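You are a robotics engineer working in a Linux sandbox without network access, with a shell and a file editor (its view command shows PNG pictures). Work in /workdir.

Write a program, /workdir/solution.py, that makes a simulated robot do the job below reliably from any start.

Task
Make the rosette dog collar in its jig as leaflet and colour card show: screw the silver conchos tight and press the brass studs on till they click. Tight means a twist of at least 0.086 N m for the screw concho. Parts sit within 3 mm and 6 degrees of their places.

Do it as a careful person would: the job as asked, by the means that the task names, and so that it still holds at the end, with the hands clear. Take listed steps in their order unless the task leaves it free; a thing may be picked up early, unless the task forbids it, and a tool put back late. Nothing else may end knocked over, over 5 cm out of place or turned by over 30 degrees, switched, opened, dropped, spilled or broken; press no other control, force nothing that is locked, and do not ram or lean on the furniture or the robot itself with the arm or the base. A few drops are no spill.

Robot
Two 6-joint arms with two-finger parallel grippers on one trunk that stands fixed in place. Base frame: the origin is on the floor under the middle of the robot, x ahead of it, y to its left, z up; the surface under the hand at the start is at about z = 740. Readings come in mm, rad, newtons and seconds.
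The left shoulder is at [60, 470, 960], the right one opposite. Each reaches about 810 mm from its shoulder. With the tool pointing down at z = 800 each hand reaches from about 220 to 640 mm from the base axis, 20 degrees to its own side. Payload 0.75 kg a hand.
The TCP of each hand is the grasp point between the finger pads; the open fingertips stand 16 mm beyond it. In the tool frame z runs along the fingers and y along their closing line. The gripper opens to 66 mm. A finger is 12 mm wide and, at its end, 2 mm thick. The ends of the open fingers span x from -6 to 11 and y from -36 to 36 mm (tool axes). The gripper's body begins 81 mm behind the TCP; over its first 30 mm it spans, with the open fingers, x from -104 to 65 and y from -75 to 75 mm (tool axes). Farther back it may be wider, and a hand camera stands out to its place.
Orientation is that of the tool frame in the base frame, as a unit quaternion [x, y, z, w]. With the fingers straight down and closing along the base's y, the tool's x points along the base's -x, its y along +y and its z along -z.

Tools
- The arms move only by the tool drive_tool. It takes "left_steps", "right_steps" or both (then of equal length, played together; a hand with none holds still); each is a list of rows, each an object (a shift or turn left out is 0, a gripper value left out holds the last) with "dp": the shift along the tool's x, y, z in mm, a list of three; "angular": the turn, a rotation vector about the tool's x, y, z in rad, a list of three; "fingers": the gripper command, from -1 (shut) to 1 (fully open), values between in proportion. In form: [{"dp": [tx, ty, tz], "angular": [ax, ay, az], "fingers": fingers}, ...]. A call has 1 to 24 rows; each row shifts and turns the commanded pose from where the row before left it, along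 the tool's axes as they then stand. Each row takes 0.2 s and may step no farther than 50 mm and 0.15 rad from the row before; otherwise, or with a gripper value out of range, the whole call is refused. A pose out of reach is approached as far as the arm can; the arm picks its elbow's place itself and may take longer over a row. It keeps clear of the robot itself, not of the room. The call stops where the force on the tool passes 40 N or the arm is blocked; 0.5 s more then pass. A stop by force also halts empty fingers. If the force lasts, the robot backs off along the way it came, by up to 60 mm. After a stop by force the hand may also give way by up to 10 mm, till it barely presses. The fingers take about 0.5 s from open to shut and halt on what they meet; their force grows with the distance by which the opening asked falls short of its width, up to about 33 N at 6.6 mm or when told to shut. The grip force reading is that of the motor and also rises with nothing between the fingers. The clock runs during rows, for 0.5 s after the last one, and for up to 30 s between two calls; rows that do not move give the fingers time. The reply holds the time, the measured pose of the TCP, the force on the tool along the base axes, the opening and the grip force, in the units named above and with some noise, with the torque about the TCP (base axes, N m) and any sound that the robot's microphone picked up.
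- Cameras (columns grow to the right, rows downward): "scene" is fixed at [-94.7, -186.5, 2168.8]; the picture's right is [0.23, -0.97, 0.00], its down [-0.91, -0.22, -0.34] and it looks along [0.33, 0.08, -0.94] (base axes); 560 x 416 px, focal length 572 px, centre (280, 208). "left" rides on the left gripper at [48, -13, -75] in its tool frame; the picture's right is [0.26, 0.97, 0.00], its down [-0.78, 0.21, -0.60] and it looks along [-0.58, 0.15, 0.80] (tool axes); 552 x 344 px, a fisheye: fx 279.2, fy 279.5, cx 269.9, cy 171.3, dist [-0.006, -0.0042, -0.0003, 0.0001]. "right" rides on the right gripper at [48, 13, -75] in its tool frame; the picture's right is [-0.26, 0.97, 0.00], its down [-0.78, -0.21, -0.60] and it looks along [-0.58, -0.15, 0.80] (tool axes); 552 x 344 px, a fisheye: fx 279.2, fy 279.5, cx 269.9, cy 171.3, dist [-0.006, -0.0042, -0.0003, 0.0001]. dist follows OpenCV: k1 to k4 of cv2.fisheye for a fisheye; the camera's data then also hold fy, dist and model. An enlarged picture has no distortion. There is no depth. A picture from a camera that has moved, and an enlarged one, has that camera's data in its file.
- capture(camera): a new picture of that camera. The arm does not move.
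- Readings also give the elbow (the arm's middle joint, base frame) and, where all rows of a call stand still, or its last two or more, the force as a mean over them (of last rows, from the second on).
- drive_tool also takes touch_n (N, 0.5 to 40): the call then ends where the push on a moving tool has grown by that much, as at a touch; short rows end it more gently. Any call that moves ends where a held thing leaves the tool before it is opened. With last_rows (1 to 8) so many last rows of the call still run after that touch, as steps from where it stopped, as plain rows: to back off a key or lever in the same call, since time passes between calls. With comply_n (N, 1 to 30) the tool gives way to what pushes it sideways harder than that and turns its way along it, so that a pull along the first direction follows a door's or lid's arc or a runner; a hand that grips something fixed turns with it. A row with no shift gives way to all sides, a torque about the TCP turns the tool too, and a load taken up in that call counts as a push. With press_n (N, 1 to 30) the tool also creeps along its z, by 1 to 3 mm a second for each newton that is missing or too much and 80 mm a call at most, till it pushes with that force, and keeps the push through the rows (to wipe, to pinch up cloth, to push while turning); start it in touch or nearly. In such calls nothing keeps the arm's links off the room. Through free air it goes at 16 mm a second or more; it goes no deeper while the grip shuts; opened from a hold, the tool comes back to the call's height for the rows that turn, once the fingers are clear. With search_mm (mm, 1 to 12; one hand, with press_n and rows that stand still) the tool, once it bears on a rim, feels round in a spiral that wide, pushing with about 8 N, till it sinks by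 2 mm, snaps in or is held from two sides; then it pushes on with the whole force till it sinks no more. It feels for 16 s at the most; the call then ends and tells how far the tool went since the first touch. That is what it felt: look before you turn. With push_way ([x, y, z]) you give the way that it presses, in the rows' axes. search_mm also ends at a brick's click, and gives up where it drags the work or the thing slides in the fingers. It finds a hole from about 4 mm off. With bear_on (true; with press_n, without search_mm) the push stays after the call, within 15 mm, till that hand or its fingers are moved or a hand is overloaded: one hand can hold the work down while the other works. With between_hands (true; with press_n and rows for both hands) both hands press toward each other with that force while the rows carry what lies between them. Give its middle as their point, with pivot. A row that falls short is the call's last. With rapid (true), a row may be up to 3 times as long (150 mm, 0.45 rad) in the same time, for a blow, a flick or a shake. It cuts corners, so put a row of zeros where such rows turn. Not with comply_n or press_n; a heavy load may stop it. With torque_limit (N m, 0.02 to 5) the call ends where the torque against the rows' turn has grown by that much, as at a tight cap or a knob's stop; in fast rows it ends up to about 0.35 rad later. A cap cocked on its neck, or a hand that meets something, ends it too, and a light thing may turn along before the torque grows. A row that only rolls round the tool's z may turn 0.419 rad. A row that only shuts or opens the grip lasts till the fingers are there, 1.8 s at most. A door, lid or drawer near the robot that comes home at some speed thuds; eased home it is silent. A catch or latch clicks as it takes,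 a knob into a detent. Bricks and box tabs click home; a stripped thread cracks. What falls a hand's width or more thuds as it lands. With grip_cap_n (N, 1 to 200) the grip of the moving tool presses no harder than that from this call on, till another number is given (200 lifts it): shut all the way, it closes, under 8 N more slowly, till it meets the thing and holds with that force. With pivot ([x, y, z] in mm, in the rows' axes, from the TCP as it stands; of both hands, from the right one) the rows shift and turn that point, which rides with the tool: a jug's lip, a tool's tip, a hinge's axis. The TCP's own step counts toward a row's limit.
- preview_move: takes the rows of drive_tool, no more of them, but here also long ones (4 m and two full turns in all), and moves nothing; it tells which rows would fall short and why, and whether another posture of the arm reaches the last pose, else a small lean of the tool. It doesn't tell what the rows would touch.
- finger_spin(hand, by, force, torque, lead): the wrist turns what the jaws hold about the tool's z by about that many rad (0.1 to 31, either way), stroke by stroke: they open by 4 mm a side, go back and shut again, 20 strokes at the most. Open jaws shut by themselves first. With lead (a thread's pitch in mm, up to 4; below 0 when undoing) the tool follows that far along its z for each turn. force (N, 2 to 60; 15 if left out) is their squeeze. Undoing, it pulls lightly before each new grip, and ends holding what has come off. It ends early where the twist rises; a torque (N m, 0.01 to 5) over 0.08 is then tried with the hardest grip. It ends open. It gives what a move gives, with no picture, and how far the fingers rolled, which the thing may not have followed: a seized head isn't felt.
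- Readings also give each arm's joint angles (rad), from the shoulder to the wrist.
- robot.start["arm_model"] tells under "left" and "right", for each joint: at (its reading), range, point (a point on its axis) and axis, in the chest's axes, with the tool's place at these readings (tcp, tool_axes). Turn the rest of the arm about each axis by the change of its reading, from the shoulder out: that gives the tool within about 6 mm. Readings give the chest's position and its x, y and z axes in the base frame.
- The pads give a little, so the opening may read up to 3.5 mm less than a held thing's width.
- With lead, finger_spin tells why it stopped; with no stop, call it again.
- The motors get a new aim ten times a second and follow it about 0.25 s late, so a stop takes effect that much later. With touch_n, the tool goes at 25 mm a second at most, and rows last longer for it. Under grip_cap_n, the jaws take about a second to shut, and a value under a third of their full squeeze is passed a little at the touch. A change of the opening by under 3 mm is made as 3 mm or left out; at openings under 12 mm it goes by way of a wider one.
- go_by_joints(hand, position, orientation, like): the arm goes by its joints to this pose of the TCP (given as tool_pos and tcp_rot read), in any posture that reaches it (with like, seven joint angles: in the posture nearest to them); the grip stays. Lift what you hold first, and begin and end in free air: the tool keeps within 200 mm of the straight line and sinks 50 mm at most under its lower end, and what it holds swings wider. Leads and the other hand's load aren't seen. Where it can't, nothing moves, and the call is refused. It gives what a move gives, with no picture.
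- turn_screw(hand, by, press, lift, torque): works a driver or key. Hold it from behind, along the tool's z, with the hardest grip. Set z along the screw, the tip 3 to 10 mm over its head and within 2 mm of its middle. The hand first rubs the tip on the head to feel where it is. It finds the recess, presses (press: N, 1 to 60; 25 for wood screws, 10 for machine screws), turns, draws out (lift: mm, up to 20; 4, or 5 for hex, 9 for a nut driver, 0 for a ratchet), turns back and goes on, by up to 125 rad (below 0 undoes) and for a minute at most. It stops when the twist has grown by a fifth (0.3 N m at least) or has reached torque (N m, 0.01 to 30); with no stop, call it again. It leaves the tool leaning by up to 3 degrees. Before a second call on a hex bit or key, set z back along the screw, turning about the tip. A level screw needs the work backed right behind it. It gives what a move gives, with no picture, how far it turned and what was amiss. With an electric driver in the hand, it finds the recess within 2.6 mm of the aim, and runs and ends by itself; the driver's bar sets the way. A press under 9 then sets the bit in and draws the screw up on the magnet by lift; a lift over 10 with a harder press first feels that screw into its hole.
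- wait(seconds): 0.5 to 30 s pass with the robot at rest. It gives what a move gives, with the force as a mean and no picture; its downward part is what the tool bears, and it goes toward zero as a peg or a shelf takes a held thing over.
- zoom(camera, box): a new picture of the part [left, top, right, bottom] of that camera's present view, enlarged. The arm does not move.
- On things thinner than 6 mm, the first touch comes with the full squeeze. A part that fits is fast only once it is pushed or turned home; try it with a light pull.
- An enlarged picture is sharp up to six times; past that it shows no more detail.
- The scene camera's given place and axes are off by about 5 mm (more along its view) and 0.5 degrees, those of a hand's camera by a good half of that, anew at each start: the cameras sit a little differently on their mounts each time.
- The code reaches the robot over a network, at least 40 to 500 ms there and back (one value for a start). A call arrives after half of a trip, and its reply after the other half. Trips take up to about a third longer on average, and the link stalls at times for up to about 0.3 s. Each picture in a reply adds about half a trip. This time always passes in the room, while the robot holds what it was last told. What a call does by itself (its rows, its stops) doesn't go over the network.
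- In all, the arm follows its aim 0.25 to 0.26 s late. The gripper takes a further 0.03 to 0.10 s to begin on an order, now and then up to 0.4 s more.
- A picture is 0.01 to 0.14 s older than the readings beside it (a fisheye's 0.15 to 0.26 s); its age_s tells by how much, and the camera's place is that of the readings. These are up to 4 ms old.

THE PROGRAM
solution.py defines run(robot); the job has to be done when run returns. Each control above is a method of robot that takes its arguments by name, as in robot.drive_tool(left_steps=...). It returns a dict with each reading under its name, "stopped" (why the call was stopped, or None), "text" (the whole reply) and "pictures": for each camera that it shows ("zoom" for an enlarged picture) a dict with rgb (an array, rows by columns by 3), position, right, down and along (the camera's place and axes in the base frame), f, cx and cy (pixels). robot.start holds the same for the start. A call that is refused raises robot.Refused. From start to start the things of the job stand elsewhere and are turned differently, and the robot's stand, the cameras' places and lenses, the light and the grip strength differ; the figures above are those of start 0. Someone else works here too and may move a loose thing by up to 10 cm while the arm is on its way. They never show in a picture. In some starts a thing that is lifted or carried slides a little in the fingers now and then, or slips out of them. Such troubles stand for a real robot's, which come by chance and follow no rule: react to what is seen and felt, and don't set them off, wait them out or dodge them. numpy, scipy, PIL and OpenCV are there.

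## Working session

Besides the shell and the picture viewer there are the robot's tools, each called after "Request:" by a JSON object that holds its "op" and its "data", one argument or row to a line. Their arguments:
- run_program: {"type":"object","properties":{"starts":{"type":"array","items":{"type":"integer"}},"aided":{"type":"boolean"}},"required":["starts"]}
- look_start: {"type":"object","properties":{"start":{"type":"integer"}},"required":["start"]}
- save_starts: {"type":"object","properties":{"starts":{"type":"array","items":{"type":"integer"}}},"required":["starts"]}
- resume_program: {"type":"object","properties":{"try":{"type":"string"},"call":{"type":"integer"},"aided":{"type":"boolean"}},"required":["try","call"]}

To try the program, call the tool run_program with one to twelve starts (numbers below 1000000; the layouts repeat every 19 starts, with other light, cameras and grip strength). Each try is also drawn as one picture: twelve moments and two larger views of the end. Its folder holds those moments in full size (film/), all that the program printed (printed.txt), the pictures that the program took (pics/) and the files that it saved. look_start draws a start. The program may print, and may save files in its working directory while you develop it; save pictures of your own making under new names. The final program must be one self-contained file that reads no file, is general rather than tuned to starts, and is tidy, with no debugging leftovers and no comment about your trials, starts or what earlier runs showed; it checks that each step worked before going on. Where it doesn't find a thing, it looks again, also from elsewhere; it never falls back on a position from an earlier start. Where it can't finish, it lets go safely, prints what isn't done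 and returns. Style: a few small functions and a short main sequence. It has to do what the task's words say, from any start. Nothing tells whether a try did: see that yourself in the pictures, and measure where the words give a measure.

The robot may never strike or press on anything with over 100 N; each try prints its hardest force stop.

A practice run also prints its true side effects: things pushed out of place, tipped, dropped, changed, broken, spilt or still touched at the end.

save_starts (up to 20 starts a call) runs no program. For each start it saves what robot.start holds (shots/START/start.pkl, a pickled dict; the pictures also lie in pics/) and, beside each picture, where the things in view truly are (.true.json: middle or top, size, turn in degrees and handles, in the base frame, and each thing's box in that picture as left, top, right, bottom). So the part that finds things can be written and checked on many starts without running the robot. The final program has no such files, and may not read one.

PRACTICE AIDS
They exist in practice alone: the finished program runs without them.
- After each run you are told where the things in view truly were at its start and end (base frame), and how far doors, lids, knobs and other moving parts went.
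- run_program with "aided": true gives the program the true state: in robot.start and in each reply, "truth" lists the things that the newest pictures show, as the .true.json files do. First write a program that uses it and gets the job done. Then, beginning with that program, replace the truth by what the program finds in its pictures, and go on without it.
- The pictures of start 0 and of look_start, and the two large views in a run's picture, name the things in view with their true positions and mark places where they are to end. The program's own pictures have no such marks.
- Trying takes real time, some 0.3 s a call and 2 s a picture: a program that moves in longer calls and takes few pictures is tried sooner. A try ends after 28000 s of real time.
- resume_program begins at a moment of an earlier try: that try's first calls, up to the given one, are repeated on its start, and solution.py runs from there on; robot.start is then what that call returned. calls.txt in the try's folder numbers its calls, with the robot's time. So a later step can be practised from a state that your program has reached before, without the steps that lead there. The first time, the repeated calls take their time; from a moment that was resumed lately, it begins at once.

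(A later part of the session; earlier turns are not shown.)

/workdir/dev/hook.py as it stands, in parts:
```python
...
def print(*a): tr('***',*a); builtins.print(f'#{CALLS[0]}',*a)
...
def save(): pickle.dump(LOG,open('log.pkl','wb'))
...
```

Request:
{"op": "run_program", "data": {
  "starts": [171,172,174,175,176,177,178,179,180,181,182,183],
  "aided": false
}}

```text
start 171: the program ran to its end; ended at 3343 s after 1496 calls; force stops 0; side effects: none; picture: runs/070_start171/film.png
truly, at the start (base frame, mm): face strap middle [429.0, -85.0, 756.0], turned -83.0 degrees; large leather rosette middle [436.0, 225.0, 760.0], turned -101.0 degrees; large leather rosette middle [458.0, 339.0, 760.0], turned -101.0 degrees; small leather rosette middle [377.0, 236.0, 760.0], turned -101.0 degrees; small leather rosette middle [399.0, 350.0, 760.0], turned -101.0 degrees; small leather rosette middle [388.0, 293.0, 760.0], turned -101.0 degrees; screw concho middle [480.0, -343.0, 745.0], turned 40.0 degrees; screw concho middle [416.0, -292.0, 745.0], turned 136.0 degrees; screw concho middle [364.0, -263.0, 745.0], turned -39.0 degrees; brass stud middle [386.0, 126.0, 746.0], turned -35.0 degrees; brass stud middle [319.0, 48.0, 746.0], turned 32.0 degrees; brass stud middle [347.0, -219.0, 746.0], turned -170.0 degrees; brass stud middle [494.0, -411.0, 746.0], turned -100.0 degrees; brass stud middle [372.0, -59.0, 746.0], turned -155.0 degrees; brass stud middle [355.0, -416.0, 746.0], turned 139.0 degrees; strap rest middle [429.0, -85.0, 747.0], turned -83.0 degrees
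truly, at the end (base frame, mm): face strap middle [536.0, -31.0, 758.0], turned -90.0 degrees; large leather rosette middle [536.0, 55.0, 762.0], turned -147.0 degrees; large leather rosette middle [538.0, -30.0, 762.0], turned -59.0 degrees; large leather rosette middle [537.0, -116.0, 762.0], turned -148.0 degrees; small leather rosette middle [536.0, 55.0, 767.0], turned -57.0 degrees; small leather rosette middle [538.0, -30.0, 767.0], turned 150.0 degrees; small leather rosette middle [537.0, -115.0, 767.0], turned -149.0 degrees; screw concho middle [537.0, 55.0, 774.0], turned -37.0 degrees; screw concho middle [537.0, -30.0, 774.0], turned 43.0 degrees; screw concho middle [537.0, -115.0, 774.0], turned -11.0 degrees; brass stud middle [537.0, 95.0, 766.0], turned 17.0 degrees; brass stud middle [537.0, -72.0, 766.0], turned -38.0 degrees; brass stud middle [537.0, -182.0, 766.0], turned 175.0 degrees; brass stud middle [537.0, -155.0, 766.0], turned -160.0 degrees; door lever middle [764.0, 611.0, 1021.0], turned to -0.0 degrees (shut 0.0, open 40.0); letter n slug middle [432.0, -680.0, 751.0], turned -90.0 degrees
truly, parts that move: door lever turns from 0 (shut) to 40 (open) degrees: -0 at the start, -0 to -0 on the way, -0 at the end; light switch rocker turns from -7 (shut) to 7 (open) degrees: 7 at the start, 7 to 7 on the way, 7 at the end
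The collar is done.

start 172: the program ran to its end; ended at 3153 s after 1362 calls; force stops 0; side effects: none; picture: runs/070_start172/film.png
truly, at the start (base frame, mm): face strap middle [342.0, 31.0, 756.0], turned -88.0 degrees; large leather rosette middle [342.0, 311.0, 760.0], turned -103.0 degrees; large leather rosette middle [329.0, 255.0, 760.0], turned -103.0 degrees; large leather rosette middle [356.0, 368.0, 760.0], turned -103.0 degrees; small leather rosette middle [271.0, 269.0, 760.0], turned -103.0 degrees; small leather rosette middle [297.0, 382.0, 760.0], turned -103.0 degrees; small leather rosette middle [284.0, 325.0, 760.0], turned -103.0 degrees; screw concho middle [317.0, -243.0, 745.0], turned 10.0 degrees; screw concho middle [411.0, -391.0, 745.0], turned -170.0 degrees; screw concho middle [280.0, -202.0, 745.0], turned 30.0 degrees; brass stud middle [468.0, 367.0, 746.0], turned -83.0 degrees; brass stud middle [391.0, -47.0, 746.0], turned -108.0 degrees; brass stud middle [261.0, -14.0, 746.0], turned 43.0 degrees; brass stud middle [359.0, -166.0, 746.0], turned -148.0 degrees; brass stud middle [240.0, 151.0, 746.0], turned -132.0 degrees; brass stud middle [284.0, 151.0, 746.0], turned -114.0 degrees
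truly, at the end (base frame, mm): face strap middle [437.0, 20.0, 758.0], turned -90.0 degrees; large leather rosette middle [437.0, 105.0, 762.0], turned -148.0 degrees; large leather rosette middle [437.0, 20.0, 762.0], turned -150.0 degrees; large leather rosette middle [437.0, -65.0, 762.0], turned 152.0 degrees; small leather rosette middle [437.0, 105.0, 767.0], turned -58.0 degrees; small leather rosette middle [437.0, 20.0, 767.0], turned 153.0 degrees; small leather rosette middle [436.0, -65.0, 767.0], turned 152.0 degrees; screw concho middle [437.0, 105.0, 774.0], turned 62.0 degrees; screw concho middle [437.0, 20.0, 774.0], turned -128.0 degrees; screw concho middle [437.0, -65.0, 774.0], turned 58.0 degrees; brass stud middle [437.0, -22.0, 766.0], turned -156.0 degrees; brass stud middle [437.0, -132.0, 766.0], turned -102.0 degrees; brass stud middle [437.0, 172.0, 766.0], turned 74.0 degrees; brass stud middle [437.0, -105.0, 766.0], turned -136.0 degrees; brass stud middle [437.0, 145.0, 766.0], turned -84.0 degrees; brass stud middle [437.0, 63.0, 766.0], turned -81.0 degrees
truly, parts that move: door lever turns from 0 (shut) to 40 (open) degrees: -0 at the start, -0 to -0 on the way, -0 at the end; light switch rocker turns from -7 (shut) to 7 (open) degrees: 7 at the start, 7 to 7 on the way, 7 at the end
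The collar is done.

start 174: the program ran to its end; ended at 3211 s after 1522 calls; force stops 0; side effects: none; picture: runs/070_start174/film.png
truly, at the start (base frame, mm): face strap middle [439.0, -32.0, 756.0], turned -89.0 degrees; large leather rosette middle [443.0, 243.0, 760.0], turned -114.0 degrees; large leather rosette middle [419.0, 190.0, 760.0], turned -114.0 degrees; large leather rosette middle [466.0, 297.0, 760.0], turned -114.0 degrees; small leather rosette middle [364.0, 215.0, 760.0], turned -114.0 degrees; small leather rosette middle [411.0, 321.0, 760.0], turned -114.0 degrees; small leather rosette middle [388.0, 268.0, 760.0], turned -114.0 degrees; screw concho middle [343.0, -168.0, 745.0], turned 134.0 degrees; screw concho middle [383.0, -110.0, 745.0], turned 17.0 degrees; screw concho middle [422.0, -335.0, 745.0], turned -161.0 degrees; brass stud middle [386.0, -47.0, 746.0], turned 87.0 degrees; brass stud middle [396.0, -222.0, 746.0], turned 108.0 degrees; brass stud middle [552.0, 246.0, 746.0], turned -37.0 degrees; brass stud middle [470.0, -318.0, 746.0], turned 118.0 degrees; brass stud middle [430.0, -282.0, 746.0], turned 13.0 degrees; brass stud middle [371.0, -332.0, 746.0], turned -75.0 degrees
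truly, at the end (base frame, mm): face strap middle [537.0, -30.0, 758.0], turned -90.0 degrees; large leather rosette middle [537.0, 55.0, 762.0], turned -178.0 degrees; large leather rosette middle [538.0, -29.0, 762.0], turned -60.0 degrees; large leather rosette middle [538.0, -114.0, 762.0], turned -180.0 degrees; small leather rosette middle [537.0, 56.0, 767.0], turned -59.0 degrees; small leather rosette middle [537.0, -29.0, 767.0], turned 148.0 degrees; small leather rosette middle [538.0, -114.0, 767.0], turned -148.0 degrees; screw concho middle [537.0, -115.0, 774.0], turned 57.0 degrees; screw concho middle [537.0, 55.0, 774.0], turned 19.0 degrees; screw concho middle [537.0, -30.0, 774.0], turned -97.0 degrees; brass stud middle [537.0, 95.0, 766.0], turned 86.0 degrees; brass stud middle [537.0, -182.0, 766.0], turned 82.0 degrees; brass stud middle [537.0, 122.0, 766.0], turned -72.0 degrees; brass stud middle [537.0, -72.0, 766.0], turned -179.0 degrees; brass stud middle [537.0, 13.0, 766.0], turned -43.0 degrees; brass stud middle [537.0, -155.0, 766.0], turned -97.0 degrees
truly, parts that move: door lever turns from 0 (shut) to 40 (open) degrees: -0 at the start, -0 to -0 on the way, -0 at the end; light switch rocker turns from -7 (shut) to 7 (open) degrees: 7 at the start, 7 to 7 on the way, 7 at the end
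The collar is done.

start 175: the program ran to its end; ended at 3557 s after 1529 calls; force stops 0; side effects: none; picture: runs/070_start175/film.png
truly, at the start (base frame, mm): face strap middle [352.0, 57.0, 756.0], turned -96.0 degrees; large leather rosette middle [340.0, 409.0, 760.0], turned -80.0 degrees; large leather rosette middle [351.0, 352.0, 760.0], turned -80.0 degrees; large leather rosette middle [330.0, 467.0, 760.0], turned -80.0 degrees; small leather rosette middle [292.0, 342.0, 760.0], turned -80.0 degrees; small leather rosette middle [271.0, 456.0, 760.0], turned -80.0 degrees; small leather rosette middle [281.0, 399.0, 760.0], turned -80.0 degrees; screw concho middle [258.0, 29.0, 745.0], turned -152.0 degrees; screw concho middle [300.0, -222.0, 745.0], turned 14.0 degrees; screw concho middle [362.0, -308.0, 745.0], turned -158.0 degrees; brass stud middle [228.0, 91.0, 746.0], turned -57.0 degrees; brass stud middle [288.0, 264.0, 746.0], turned 21.0 degrees; brass stud middle [267.0, -115.0, 746.0], turned -39.0 degrees; brass stud middle [232.0, 136.0, 746.0], turned -96.0 degrees; brass stud middle [362.0, -173.0, 746.0], turned 168.0 degrees; strap rest middle [352.0, 57.0, 747.0], turned -96.0 degrees
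truly, at the end (base frame, mm): face strap middle [437.0, 69.0, 758.0], turned -90.0 degrees; large leather rosette middle [437.0, 155.0, 762.0], turned -119.0 degrees; large leather rosette middle [437.0, 69.0, 762.0], turned -118.0 degrees; large leather rosette middle [437.0, -15.0, 762.0], turned -177.0 degrees; small leather rosette middle [437.0, 155.0, 767.0], turned -119.0 degrees; small leather rosette middle [437.0, 69.0, 767.0], turned -179.0 degrees; small leather rosette middle [437.0, -15.0, 767.0], turned -179.0 degrees; screw concho middle [437.0, 155.0, 774.0], turned 2.0 degrees; screw concho middle [437.0, -15.0, 774.0], turned 53.0 degrees; screw concho middle [437.0, 70.0, 774.0], turned -82.0 degrees; brass stud middle [437.0, -55.0, 766.0], turned -124.0 degrees; brass stud middle [437.0, 195.0, 766.0], turned 15.0 degrees; brass stud middle [437.0, 112.0, 766.0], turned -15.0 degrees; brass stud middle [437.0, -82.0, 766.0], turned 33.0 degrees; brass stud middle [437.0, 222.0, 766.0], turned -49.0 degrees; brass stud middle [437.0, 27.0, 766.0], turned -131.0 degrees
truly, parts that move: door lever turns from 0 (shut) to 40 (open) degrees: -0 at the start, -0 to -0 on the way, -0 at the end
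stud on post 1: the stud part does not show between the fingers
stud on post 1: the stud part is not where it was
The collar is done.

start 176: the program ran to its end; ended at 3301 s after 1479 calls; force stops 0; side effects: none; picture: runs/070_start176/film.png
truly, at the start (base frame, mm): face strap middle [507.0, -24.0, 756.0], turned -87.0 degrees; large leather rosette middle [502.0, 263.0, 760.0], turned -92.0 degrees; large leather rosette middle [500.0, 205.0, 760.0], turned -92.0 degrees; large leather rosette middle [504.0, 321.0, 760.0], turned -92.0 degrees; small leather rosette middle [440.0, 207.0, 760.0], turned -92.0 degrees; small leather rosette middle [444.0, 323.0, 760.0], turned -92.0 degrees; small leather rosette middle [442.0, 265.0, 760.0], turned -92.0 degrees; screw concho middle [639.0, -459.0, 745.0], turned -166.0 degrees; screw concho middle [481.0, -275.0, 745.0], turned 48.0 degrees; screw concho middle [586.0, -403.0, 745.0], turned 23.0 degrees; brass stud middle [396.0, 384.0, 746.0], turned 122.0 degrees; brass stud middle [386.0, 165.0, 746.0], turned -60.0 degrees; brass stud middle [405.0, 51.0, 746.0], turned 5.0 degrees; brass stud middle [392.0, -58.0, 746.0], turned -111.0 degrees; brass stud middle [366.0, -107.0, 746.0], turned -123.0 degrees; brass stud middle [493.0, -208.0, 746.0], turned -87.0 degrees
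truly, at the end (base frame, mm): face strap middle [587.0, -29.0, 758.0], turned -90.0 degrees; large leather rosette middle [588.0, 56.0, 762.0], turned -148.0 degrees; large leather rosette middle [588.0, -29.0, 762.0], turned 180.0 degrees; large leather rosette middle [587.0, -115.0, 762.0], turned -122.0 degrees; small leather rosette middle [588.0, 56.0, 767.0], turned -89.0 degrees; small leather rosette middle [588.0, -30.0, 767.0], turned 152.0 degrees; small leather rosette middle [587.0, -115.0, 767.0], turned -123.0 degrees; screw concho middle [587.0, -30.0, 774.0], turned -136.0 degrees; screw concho middle [587.0, 55.0, 774.0], turned 6.0 degrees; screw concho middle [587.0, -115.0, 774.0], turned 39.0 degrees; brass stud middle [587.0, 13.0, 766.0], turned 12.0 degrees; brass stud middle [587.0, 95.0, 766.0], turned -103.0 degrees; brass stud middle [587.0, -155.0, 766.0], turned -20.0 degrees; brass stud middle [587.0, 122.0, 766.0], turned -83.0 degrees; brass stud middle [587.0, -182.0, 766.0], turned 144.0 degrees; brass stud middle [587.0, -72.0, 766.0], turned -126.0 degrees
truly, parts that move: door lever turns from 0 (shut) to 40 (open) degrees: -0 at the start, -0 to -0 on the way, -0 at the end; light switch rocker turns from -7 (shut) to 7 (open) degrees: 7 at the start, 7 to 7 on the way, 7 at the end
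small yellow rosette: the part does not find its post
check of the collar under the conchos: the collar had shifted in the jig
The collar is done.

start 177: the program ran to its end; ended at 2987 s after 1395 calls; force stops 0; side effects: none; picture: runs/070_start177/film.png
truly, at the start (base frame, mm): face strap middle [403.0, -75.0, 756.0], turned -90.0 degrees; large leather rosette middle [403.0, 222.0, 760.0], turned -94.0 degrees; large leather rosette middle [399.0, 164.0, 760.0], turned -94.0 degrees; large leather rosette middle [408.0, 280.0, 760.0], turned -94.0 degrees; small leather rosette middle [339.0, 169.0, 760.0], turned -94.0 degrees; small leather rosette middle [348.0, 284.0, 760.0], turned -94.0 degrees; small leather rosette middle [344.0, 227.0, 760.0], turned -94.0 degrees; screw concho middle [378.0, -343.0, 745.0], turned 56.0 degrees; screw concho middle [386.0, -474.0, 745.0], turned 95.0 degrees; screw concho middle [417.0, -389.0, 745.0], turned -11.0 degrees; brass stud middle [342.0, -97.0, 746.0], turned -42.0 degrees; brass stud middle [357.0, 4.0, 746.0], turned 22.0 degrees; brass stud middle [369.0, -300.0, 746.0], turned 167.0 degrees; brass stud middle [298.0, -263.0, 746.0], turned -12.0 degrees; brass stud middle [284.0, -181.0, 746.0], turned 34.0 degrees; brass stud middle [349.0, -206.0, 746.0], turned -74.0 degrees
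truly, at the end (base frame, mm): face strap middle [486.0, -81.0, 758.0], turned -90.0 degrees; large leather rosette middle [487.0, 5.0, 762.0], turned -148.0 degrees; large leather rosette middle [487.0, -80.0, 762.0], turned -179.0 degrees; large leather rosette middle [487.0, -166.0, 762.0], turned 177.0 degrees; small leather rosette middle [487.0, 5.0, 767.0], turned -148.0 degrees; small leather rosette middle [487.0, -80.0, 767.0], turned 151.0 degrees; small leather rosette middle [487.0, -166.0, 767.0], turned -119.0 degrees; screw concho middle [487.0, -80.0, 774.0], turned 78.0 degrees; screw concho middle [487.0, 5.0, 774.0], turned 177.0 degrees; screw concho middle [487.0, -165.0, 774.0], turned -20.0 degrees; brass stud middle [487.0, 45.0, 766.0], turned -29.0 degrees; brass stud middle [487.0, 72.0, 766.0], turned 44.0 degrees; brass stud middle [487.0, -205.0, 766.0], turned 149.0 degrees; brass stud middle [487.0, -232.0, 766.0], turned -46.0 degrees; brass stud middle [487.0, -123.0, 766.0], turned -4.0 degrees; brass stud middle [487.0, -38.0, 766.0], turned -107.0 degrees
The collar is done.

start 178: the program ran to its end; ended at 3005 s after 1451 calls; force stops 0; side effects: none; picture: runs/070_start178/film.png
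truly, at the start (base frame, mm): face strap middle [414.0, -47.0, 756.0], turned -86.0 degrees; large leather rosette middle [424.0, 281.0, 760.0], turned -85.0 degrees; large leather rosette middle [430.0, 223.0, 760.0], turned -85.0 degrees; large leather rosette middle [419.0, 338.0, 760.0], turned -85.0 degrees; small leather rosette middle [370.0, 217.0, 760.0], turned -85.0 degrees; small leather rosette middle [359.0, 333.0, 760.0], turned -85.0 degrees; small leather rosette middle [365.0, 275.0, 760.0], turned -85.0 degrees; screw concho middle [444.0, -322.0, 745.0], turned -50.0 degrees; screw concho middle [439.0, -248.0, 745.0], turned -106.0 degrees; screw concho middle [397.0, -359.0, 745.0], turned 135.0 degrees; brass stud middle [336.0, 70.0, 746.0], turned 152.0 degrees; brass stud middle [351.0, -72.0, 746.0], turned -61.0 degrees; brass stud middle [564.0, 294.0, 746.0], turned -83.0 degrees; brass stud middle [396.0, -252.0, 746.0], turned -108.0 degrees; brass stud middle [390.0, -296.0, 746.0], turned -103.0 degrees; brass stud middle [470.0, 62.0, 746.0], turned -65.0 degrees
truly, at the end (base frame, mm): face strap middle [538.0, -28.0, 758.0], turned -90.0 degrees; large leather rosette middle [538.0, 56.0, 762.0], turned -150.0 degrees; large leather rosette middle [537.0, -28.0, 762.0], turned -30.0 degrees; large leather rosette middle [537.0, -115.0, 762.0], turned -149.0 degrees; small leather rosette middle [538.0, 56.0, 767.0], turned -29.0 degrees; small leather rosette middle [537.0, -29.0, 767.0], turned 150.0 degrees; small leather rosette middle [538.0, -114.0, 767.0], turned -120.0 degrees; screw concho middle [537.0, -29.0, 774.0], turned -9.0 degrees; screw concho middle [537.0, 56.0, 774.0], turned 170.0 degrees; screw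 concho middle [537.0, -114.0, 774.0], turned 158.0 degrees; brass stud middle [537.0, 96.0, 766.0], turned -150.0 degrees; brass stud middle [537.0, 123.0, 766.0], turned -41.0 degrees; brass stud middle [537.0, -181.0, 766.0], turned -162.0 degrees; brass stud middle [537.0, -72.0, 766.0], turned -155.0 degrees; brass stud middle [537.0, 13.0, 766.0], turned -16.0 degrees; brass stud middle [537.0, -154.0, 766.0], turned -111.0 degrees
The collar is done.

start 179: the program ran to its end; ended at 1546 s after 549 calls; force stops 0; side effects: none; picture: runs/070_start179/film.png
truly, at the start (base frame, mm): face strap middle [518.0, -7.0, 756.0], turned -89.0 degrees; large leather rosette middle [498.0, 324.0, 760.0], turned -86.0 degrees; large leather rosette middle [503.0, 266.0, 760.0], turned -86.0 degrees; large leather rosette middle [494.0, 382.0, 760.0], turned -86.0 degrees; small leather rosette middle [443.0, 262.0, 760.0], turned -86.0 degrees; small leather rosette middle [434.0, 377.0, 760.0], turned -86.0 degrees; small leather rosette middle [438.0, 319.0, 760.0], turned -86.0 degrees; screw concho middle [532.0, -299.0, 745.0], turned -35.0 degrees; screw concho middle [452.0, -113.0, 745.0], turned 28.0 degrees; screw concho middle [412.0, -196.0, 745.0], turned 39.0 degrees; brass stud middle [385.0, -58.0, 746.0], turned 134.0 degrees; brass stud middle [440.0, 92.0, 746.0], turned 132.0 degrees; brass stud middle [670.0, -139.0, 746.0], turned 78.0 degrees; brass stud middle [479.0, -274.0, 746.0], turned 138.0 degrees; brass stud middle [412.0, 137.0, 746.0], turned -52.0 degrees; brass stud middle [468.0, 55.0, 746.0], turned -8.0 degrees
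truly, at the end (base frame, mm): face strap middle [544.0, 62.0, 752.0], turned -90.0 degrees; large leather rosette middle [498.0, 324.0, 760.0], turned -86.0 degrees; large leather rosette middle [503.0, 266.0, 760.0], turned -86.0 degrees; large leather rosette middle [494.0, 382.0, 760.0], turned -86.0 degrees; small leather rosette middle [443.0, 262.0, 760.0], turned -86.0 degrees; small leather rosette middle [434.0, 377.0, 760.0], turned -86.0 degrees; small leather rosette middle [438.0, 319.0, 760.0], turned -86.0 degrees; screw concho middle [532.0, -299.0, 745.0], turned -35.0 degrees; screw concho middle [452.0, -113.0, 745.0], turned 28.0 degrees; screw concho middle [412.0, -196.0, 745.0], turned 39.0 degrees; brass stud middle [385.0, -58.0, 746.0], turned 134.0 degrees; brass stud middle [440.0, 92.0, 746.0], turned 132.0 degrees; brass stud middle [670.0, -139.0, 746.0], turned 78.0 degrees; brass stud middle [479.0, -274.0, 746.0], turned 138.0 degrees; brass stud middle [412.0, 137.0, 746.0], turned -52.0 degrees; brass stud middle [468.0, 55.0, 746.0], turned -8.0 degrees
face strap: the part does not find its post
face strap: the part does not find its post
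face strap: stopped in row 7 (left hand): the held thing left the tool; the commanded pose is now the measured one
face strap: the strap is not to be seen
face strap: the strap is not to be seen
face strap: the strap is not to be seen
face strap: the strap is not to be seen
face strap: the strap is not to be seen
face strap: the strap is not to be seen
face strap: the strap is not to be seen
Not done: face strap, large teal rosette, large red rosette, large purple rosette, small yellow rosette, small white rosette, small orange rosette, concho on post 3, concho on post 5, concho on post 7, steadying the collar, stud on post 1, stud on post 2, stud on post 4, stud on post 6, stud on post 8, stud on post 9, check of the collar in its jig

start 180: the program ran to its end; ended at 3502 s after 1525 calls; force stops 0; side effects: none; picture: runs/070_start180/film.png
truly, at the start (base frame, mm): face strap middle [501.0, 16.0, 756.0], turned -90.0 degrees; large leather rosette middle [492.0, 315.0, 760.0], turned -92.0 degrees; large leather rosette middle [490.0, 257.0, 760.0], turned -92.0 degrees; large leather rosette middle [494.0, 373.0, 760.0], turned -92.0 degrees; small leather rosette middle [430.0, 260.0, 760.0], turned -92.0 degrees; small leather rosette middle [434.0, 376.0, 760.0], turned -92.0 degrees; small leather rosette middle [432.0, 318.0, 760.0], turned -92.0 degrees; screw concho middle [441.0, -150.0, 745.0], turned -64.0 degrees; screw concho middle [596.0, -286.0, 745.0], turned 72.0 degrees; screw concho middle [461.0, -224.0, 745.0], turned -176.0 degrees; brass stud middle [440.0, -77.0, 746.0], turned 73.0 degrees; brass stud middle [390.0, -29.0, 746.0], turned 135.0 degrees; brass stud middle [389.0, -132.0, 746.0], turned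 -151.0 degrees; brass stud middle [450.0, 181.0, 746.0], turned 53.0 degrees; brass stud middle [526.0, -376.0, 746.0], turned 147.0 degrees; brass stud middle [546.0, 128.0, 746.0], turned -10.0 degrees
truly, at the end (base frame, mm): face strap middle [586.0, 21.0, 758.0], turned -90.0 degrees; large leather rosette middle [587.0, 105.0, 762.0], turned -149.0 degrees; large leather rosette middle [586.0, 20.0, 762.0], turned 179.0 degrees; large leather rosette middle [587.0, -65.0, 762.0], turned -148.0 degrees; small leather rosette middle [586.0, 105.0, 767.0], turned -60.0 degrees; small leather rosette middle [586.0, 20.0, 767.0], turned -178.0 degrees; small leather rosette middle [587.0, -65.0, 767.0], turned -120.0 degrees; screw concho middle [587.0, -65.0, 774.0], turned -56.0 degrees; screw concho middle [586.0, 20.0, 774.0], turned 103.0 degrees; screw concho middle [586.0, 105.0, 774.0], turned 148.0 degrees; brass stud middle [587.0, -23.0, 766.0], turned 32.0 degrees; brass stud middle [586.0, 62.0, 766.0], turned 172.0 degrees; brass stud middle [587.0, -132.0, 766.0], turned 154.0 degrees; brass stud middle [586.0, 145.0, 766.0], turned 13.0 degrees; brass stud middle [587.0, -105.0, 766.0], turned -147.0 degrees; brass stud middle [586.0, 172.0, 766.0], turned 1.0 degrees
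truly, parts that move: door lever turns from 0 (shut) to 40 (open) degrees: -0 at the start, -0 to -0 on the way, -0 at the end
stud on post 2: the stud part is not where it was
The collar is done.

start 181: the program ran to its end; ended at 3471 s after 1660 calls; force stops 0; side effects: none; picture: runs/070_start181/film.png
truly, at the start (base frame, mm): face strap middle [507.0, -34.0, 756.0], turned -91.0 degrees; large leather rosette middle [489.0, 293.0, 760.0], turned -102.0 degrees; large leather rosette middle [477.0, 237.0, 760.0], turned -102.0 degrees; large leather rosette middle [502.0, 350.0, 760.0], turned -102.0 degrees; small leather rosette middle [418.0, 249.0, 760.0], turned -102.0 degrees; small leather rosette middle [443.0, 363.0, 760.0], turned -102.0 degrees; small leather rosette middle [431.0, 306.0, 760.0], turned -102.0 degrees; screw concho middle [418.0, -11.0, 745.0], turned -104.0 degrees; screw concho middle [501.0, -245.0, 745.0], turned -20.0 degrees; screw concho middle [547.0, -361.0, 745.0], turned -165.0 degrees; brass stud middle [444.0, 90.0, 746.0], turned 74.0 degrees; brass stud middle [458.0, 43.0, 746.0], turned -109.0 degrees; brass stud middle [388.0, 65.0, 746.0], turned -79.0 degrees; brass stud middle [407.0, -213.0, 746.0], turned -176.0 degrees; brass stud middle [464.0, -397.0, 746.0], turned -106.0 degrees; brass stud middle [452.0, -163.0, 746.0], turned 69.0 degrees
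truly, at the end (base frame, mm): face strap middle [587.0, -31.0, 758.0], turned -90.0 degrees; large leather rosette middle [586.0, 54.0, 762.0], turned 179.0 degrees; large leather rosette middle [587.0, -31.0, 762.0], turned -60.0 degrees; large leather rosette middle [586.0, -116.0, 762.0], turned -149.0 degrees; small leather rosette middle [586.0, 54.0, 767.0], turned -61.0 degrees; small leather rosette middle [587.0, -31.0, 767.0], turned 152.0 degrees; small leather rosette middle [587.0, -116.0, 767.0], turned -119.0 degrees; screw concho middle [586.0, 54.0, 774.0], turned -146.0 degrees; screw concho middle [586.0, -31.0, 774.0], turned 17.0 degrees; screw concho middle [586.0, -116.0, 774.0], turned -137.0 degrees; brass stud middle [586.0, 94.0, 766.0], turned 47.0 degrees; brass stud middle [586.0, 121.0, 766.0], turned -92.0 degrees; brass stud middle [586.0, 12.0, 766.0], turned -2.0 degrees; brass stud middle [586.0, -156.0, 766.0], turned 130.0 degrees; brass stud middle [586.0, -183.0, 766.0], turned -140.0 degrees; brass stud middle [586.0, -73.0, 766.0], turned 25.0 degrees
The collar is done.

start 182: the program ran to its end; ended at 2979 s after 1359 calls; force stops 0; side effects: none; picture: runs/070_start182/film.png
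truly, at the start (base frame, mm): face strap middle [407.0, 3.0, 756.0], turned -95.0 degrees; large leather rosette middle [379.0, 335.0, 760.0], turned -96.0 degrees; large leather rosette middle [373.0, 277.0, 760.0], turned -96.0 degrees; large leather rosette middle [385.0, 392.0, 760.0], turned -96.0 degrees; small leather rosette middle [314.0, 283.0, 760.0], turned -96.0 degrees; small leather rosette middle [325.0, 398.0, 760.0], turned -96.0 degrees; small leather rosette middle [319.0, 340.0, 760.0], turned -96.0 degrees; screw concho middle [423.0, -400.0, 745.0], turned -110.0 degrees; screw concho middle [343.0, -340.0, 745.0], turned 154.0 degrees; screw concho middle [341.0, -84.0, 745.0], turned -14.0 degrees; brass stud middle [384.0, 222.0, 746.0], turned -2.0 degrees; brass stud middle [440.0, -278.0, 746.0], turned 100.0 degrees; brass stud middle [330.0, 113.0, 746.0], turned -107.0 degrees; brass stud middle [303.0, -2.0, 746.0], turned 62.0 degrees; brass stud middle [415.0, -238.0, 746.0], turned -72.0 degrees; brass stud middle [291.0, 172.0, 746.0], turned 61.0 degrees
truly, at the end (base frame, mm): face strap middle [488.0, 19.0, 758.0], turned -90.0 degrees; large leather rosette middle [487.0, 104.0, 762.0], turned -149.0 degrees; large leather rosette middle [487.0, 20.0, 762.0], turned -58.0 degrees; large leather rosette middle [488.0, -65.0, 762.0], turned 152.0 degrees; small leather rosette middle [487.0, 104.0, 767.0], turned -149.0 degrees; small leather rosette middle [487.0, 20.0, 767.0], turned -179.0 degrees; small leather rosette middle [487.0, -65.0, 767.0], turned 122.0 degrees; screw concho middle [487.0, 20.0, 774.0], turned -57.0 degrees; screw concho middle [487.0, -65.0, 774.0], turned 178.0 degrees; screw concho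 middle [487.0, 105.0, 774.0], turned -4.0 degrees; brass stud middle [487.0, 62.0, 766.0], turned -45.0 degrees; brass stud middle [487.0, -105.0, 766.0], turned 132.0 degrees; brass stud middle [487.0, 172.0, 766.0], turned -78.0 degrees; brass stud middle [487.0, 145.0, 766.0], turned 87.0 degrees; brass stud middle [487.0, -23.0, 766.0], turned -8.0 degrees; brass stud middle [487.0, -132.0, 766.0], turned 62.0 degrees
truly, parts that move: door lever turns from 0 (shut) to 40 (open) degrees: -0 at the start, -0 to -0 on the way, -0 at the end; light switch rocker turns from -7 (shut) to 7 (open) degrees: 7 at the start, 7 to 7 on the way, 7 at the end
The collar is done.

start 183: the program ran to its end; ended at 3816 s after 1838 calls; force stops 0; side effects: none; picture: runs/070_start183/film.png
truly, at the start (base frame, mm): face strap middle [488.0, 78.0, 756.0], turned -102.0 degrees; large leather rosette middle [504.0, 348.0, 760.0], turned -89.0 degrees; large leather rosette middle [506.0, 290.0, 760.0], turned -89.0 degrees; large leather rosette middle [503.0, 406.0, 760.0], turned -89.0 degrees; small leather rosette middle [446.0, 289.0, 760.0], turned -89.0 degrees; small leather rosette middle [443.0, 405.0, 760.0], turned -89.0 degrees; small leather rosette middle [444.0, 347.0, 760.0], turned -89.0 degrees; screw concho middle [415.0, 51.0, 745.0], turned -8.0 degrees; screw concho middle [393.0, -223.0, 745.0], turned -141.0 degrees; screw concho middle [490.0, -123.0, 745.0], turned -128.0 degrees; brass stud middle [376.0, 329.0, 746.0], turned 41.0 degrees; brass stud middle [407.0, 211.0, 746.0], turned 66.0 degrees; brass stud middle [398.0, -139.0, 746.0], turned 38.0 degrees; brass stud middle [468.0, -195.0, 746.0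], turned -171.0 degrees; brass stud middle [623.0, -310.0, 746.0], turned 82.0 degrees; brass stud middle [507.0, -181.0, 746.0], turned 159.0 degrees
truly, at the end (base frame, mm): face strap middle [586.0, 70.0, 758.0], turned -90.0 degrees; large leather rosette middle [587.0, 155.0, 762.0], turned -149.0 degrees; large leather rosette middle [586.0, 70.0, 762.0], turned -151.0 degrees; large leather rosette middle [586.0, -16.0, 762.0], turned 151.0 degrees; small leather rosette middle [587.0, 155.0, 767.0], turned -148.0 degrees; small leather rosette middle [586.0, 69.0, 767.0], turned 178.0 degrees; small leather rosette middle [586.0, -15.0, 767.0], turned 152.0 degrees; screw concho middle [587.0, 155.0, 774.0], turned -40.0 degrees; screw concho middle [587.0, 70.0, 774.0], turned -124.0 degrees; screw concho middle [587.0, -15.0, 774.0], turned -91.0 degrees; brass stud middle [587.0, 222.0, 766.0], turned 70.0 degrees; brass stud middle [587.0, 195.0, 766.0], turned 121.0 degrees; brass stud middle [587.0, 112.0, 766.0], turned 58.0 degrees; brass stud middle [587.0, -82.0, 766.0], turned 143.0 degrees; brass stud middle [587.0, 27.0, 766.0], turned 154.0 degrees; brass stud middle [587.0, -55.0, 766.0], turned 115.0 degrees
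truly, parts that move: door lever turns from 0 (shut) to 40 (open) degrees: -0 at the start, -0 to -0 on the way, -0 at the end
stud on post 6: the part does not find its post
stud on post 6: the part does not find its post
stud on post 6: the part does not find its post
The collar is done.
```

View /workdir/runs/070_start179/film.png

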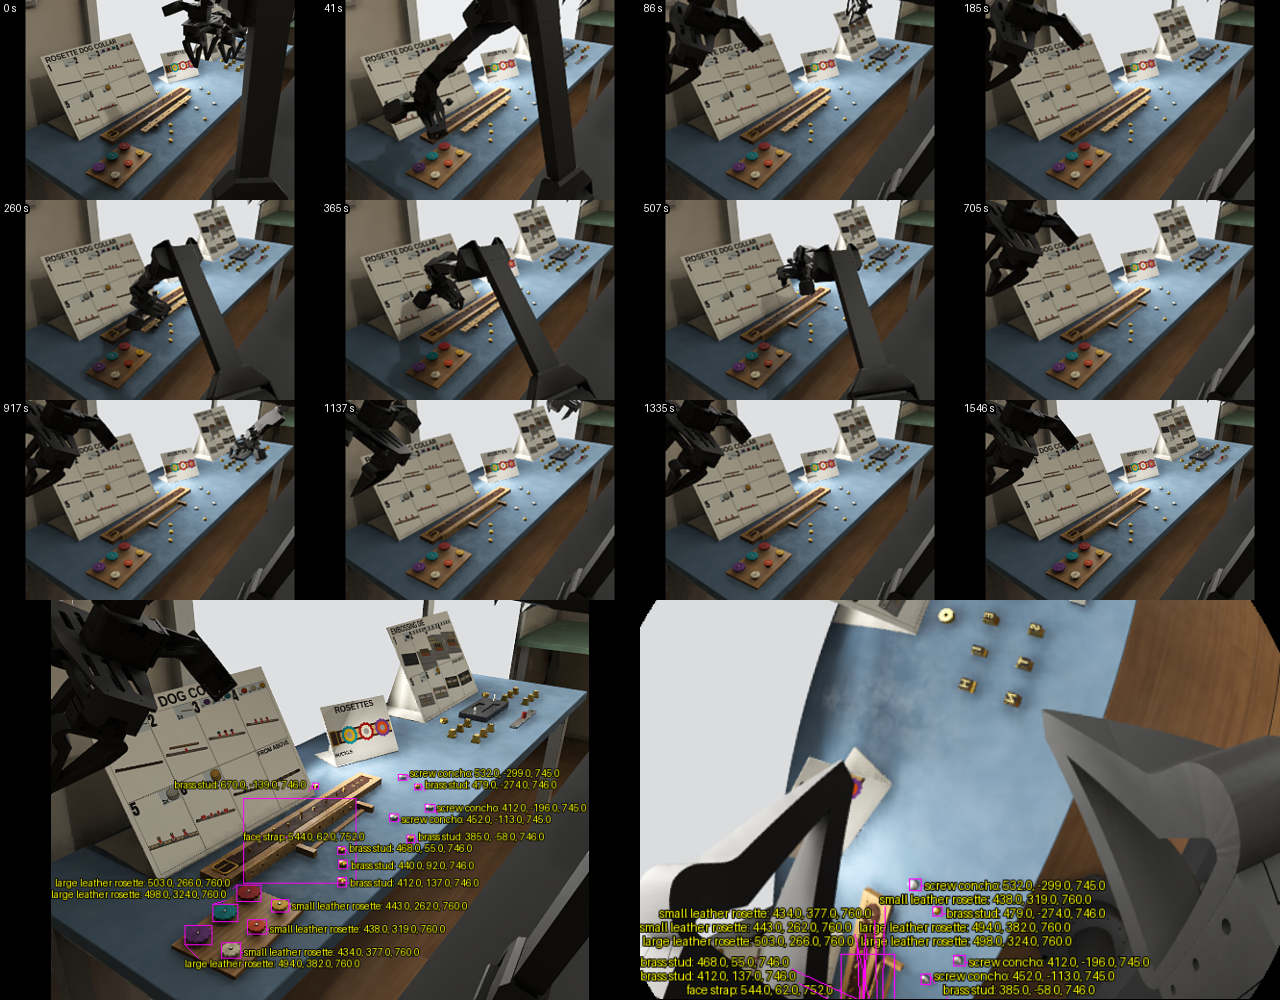

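```bash
cd /workdir; awk '$1>58 && $1<215' runs/070_start179/calls.txt | awk '{printf "%s:%s:%s ", $1,$2,substr($4,1,2)}'; echo; python3 - <<'E'
from PIL import Image, ImageDraw
import glob,os
fs=sorted(glob.glob('runs/070_start179/pics/*.png'),key=lambda f:int(os.path.basename(f).split('_')[0]))
print([os.path.basename(f) for f in fs[20:60]])
fs=[f for f in fs if int(os.path.basename(f).split('_')[0])>72][:24]
for k in (0,1):
  W=Image.new('RGB',(1680,1400))
  for i,f in enumerate(fs[12*k:12*k+12]):
    im=Image.open(f).convert('RGB'); im.thumbnail((556,346))
    ImageDraw.Draw(im).text((4,4),os.path.basename(f),fill=(255,255,0))
    W.paste(im,((i%3)*560,(i//3)*350))
  W.save(f'/tmp/m{k}.png')
f=sorted(glob.glob('runs/070_start171/film/*.png'))[-1]
Image.open(f).resize((1600,1000),Image.LANCZOS).save('/tmp/m3.png')
E
```

```text
59:206.0:dr 60:211.8:dr 61:217.1:dr 62:218.3:dr 63:219.8:dr 64:219.9:zo 65:228.1:dr 66:233.4:dr 67:234.3:dr 68:240.1:dr 69:245.2:dr 70:246.4:dr 71:246.5:ca 72:250.5:dr 73:253.5:dr 74:254.6:dr 75:254.7:ca 76:256.8:dr 77:256.9:ca 78:258.9:dr 79:260.5:dr 80:261.4:dr 81:262.6:dr 82:263.9:dr 83:264.0:ca 84:266.5:dr 85:266.5:ca 86:268.3:dr 87:268.3:ca 88:270.6:dr 89:272.1:dr 90:273.7:dr 91:274.6:dr 92:275.6:dr 93:276.5:dr 94:277.5:dr 95:278.4:dr 96:279.4:dr 97:280.3:dr 98:281.3:dr 99:282.2:dr 100:283.2:dr 101:286.9:dr 102:287.9:dr 103:288.8:dr 104:289.8:dr 105:293.5:dr 106:294.5:dr 107:295.4:dr 108:296.4:dr 109:297.3:dr 110:298.7:dr 111:300.6:dr 112:302.0:dr 113:303.1:dr 114:304.1:dr 115:305.6:dr 116:311.4:dr 117:315.6:dr 118:321.2:dr 119:325.2:dr 120:325.2:ca 121:328.9:dr 122:328.9:ca 123:334.8:dr 124:340.0:dr 125:345.5:dr 126:350.9:dr 127:353.6:dr 128:353.7:ca 129:359.8:dr 130:365.1:dr 131:367.3:dr 132:368.4:dr 133:368.5:ca 134:373.0:dr 135:375.8:dr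 136:376.9:dr 137:377.0:ca 138:379.0:dr 139:379.1:ca 140:381.0:dr 141:382.5:dr 142:384.1:dr 143:385.1:dr 144:386.0:dr 145:387.1:dr 146:388.5:dr 147:388.5:ca 148:391.1:dr 149:391.2:ca 150:392.9:dr 151:393.0:ca 152:395.2:dr 153:396.7:dr 154:398.3:dr 155:399.2:dr 156:400.2:dr 157:401.1:dr 158:402.1:dr 159:403.0:dr 160:404.0:dr 161:404.9:dr 162:405.9:dr 163:406.8:dr 164:407.8:dr 165:411.5:dr 166:412.4:dr 167:413.4:dr 168:414.3:dr 169:418.1:dr 170:419.1:dr 171:420.0:dr 172:420.9:dr 173:421.9:dr 174:423.2:dr 175:425.2:dr 176:426.5:dr 177:427.9:dr 178:429.0:dr 179:430.6:dr 180:436.4:dr 181:441.7:dr 182:445.7:dr 183:445.7:ca 184:449.2:dr 185:449.3:ca 186:455.4:dr 187:460.8:dr 188:463.1:dr 189:464.2:dr 190:464.5:ca 191:468.7:dr 192:471.5:dr 193:472.6:dr 194:472.7:ca 195:474.7:dr 196:474.8:ca 197:476.9:dr 198:478.4:dr 199:479.4:dr 200:480.3:dr 201:481.4:dr 202:482.8:dr 203:482.8:ca 204:485.7:dr 205:486.7:dr 206:487.8:dr 207:488.8:dr 208:489.9:dr 209:495.9:dr 210:501.2:dr 211:506.6:dr 212:506.6:ca 213:511.3:dr 214:511.3:ca 
['071_right.png', '078_zoom.png', '087_zoom.png', '096_left.png', '100_left.png', '102_left.png', '109_left.png', '111_left.png', '113_left.png', '150_right.png', '152_right.png', '159_left.png', '165_left.png', '169_left.png', '171_left.png', '180_left.png', '182_left.png', '184_left.png', '218_left.png', '220_left.png', '226_left.png', '230_left.png', '232_left.png', '240_left.png', '250_left.png', '252_left.png', '257_right.png', '260_right.png', '265_left.png', '267_left.png', '273_right.png', '275_right.png', '281_left.png', '283_left.png', '288_right.png', '290_right.png', '295_left.png', '297_left.png', '300_left.png', '306_right.png']
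```

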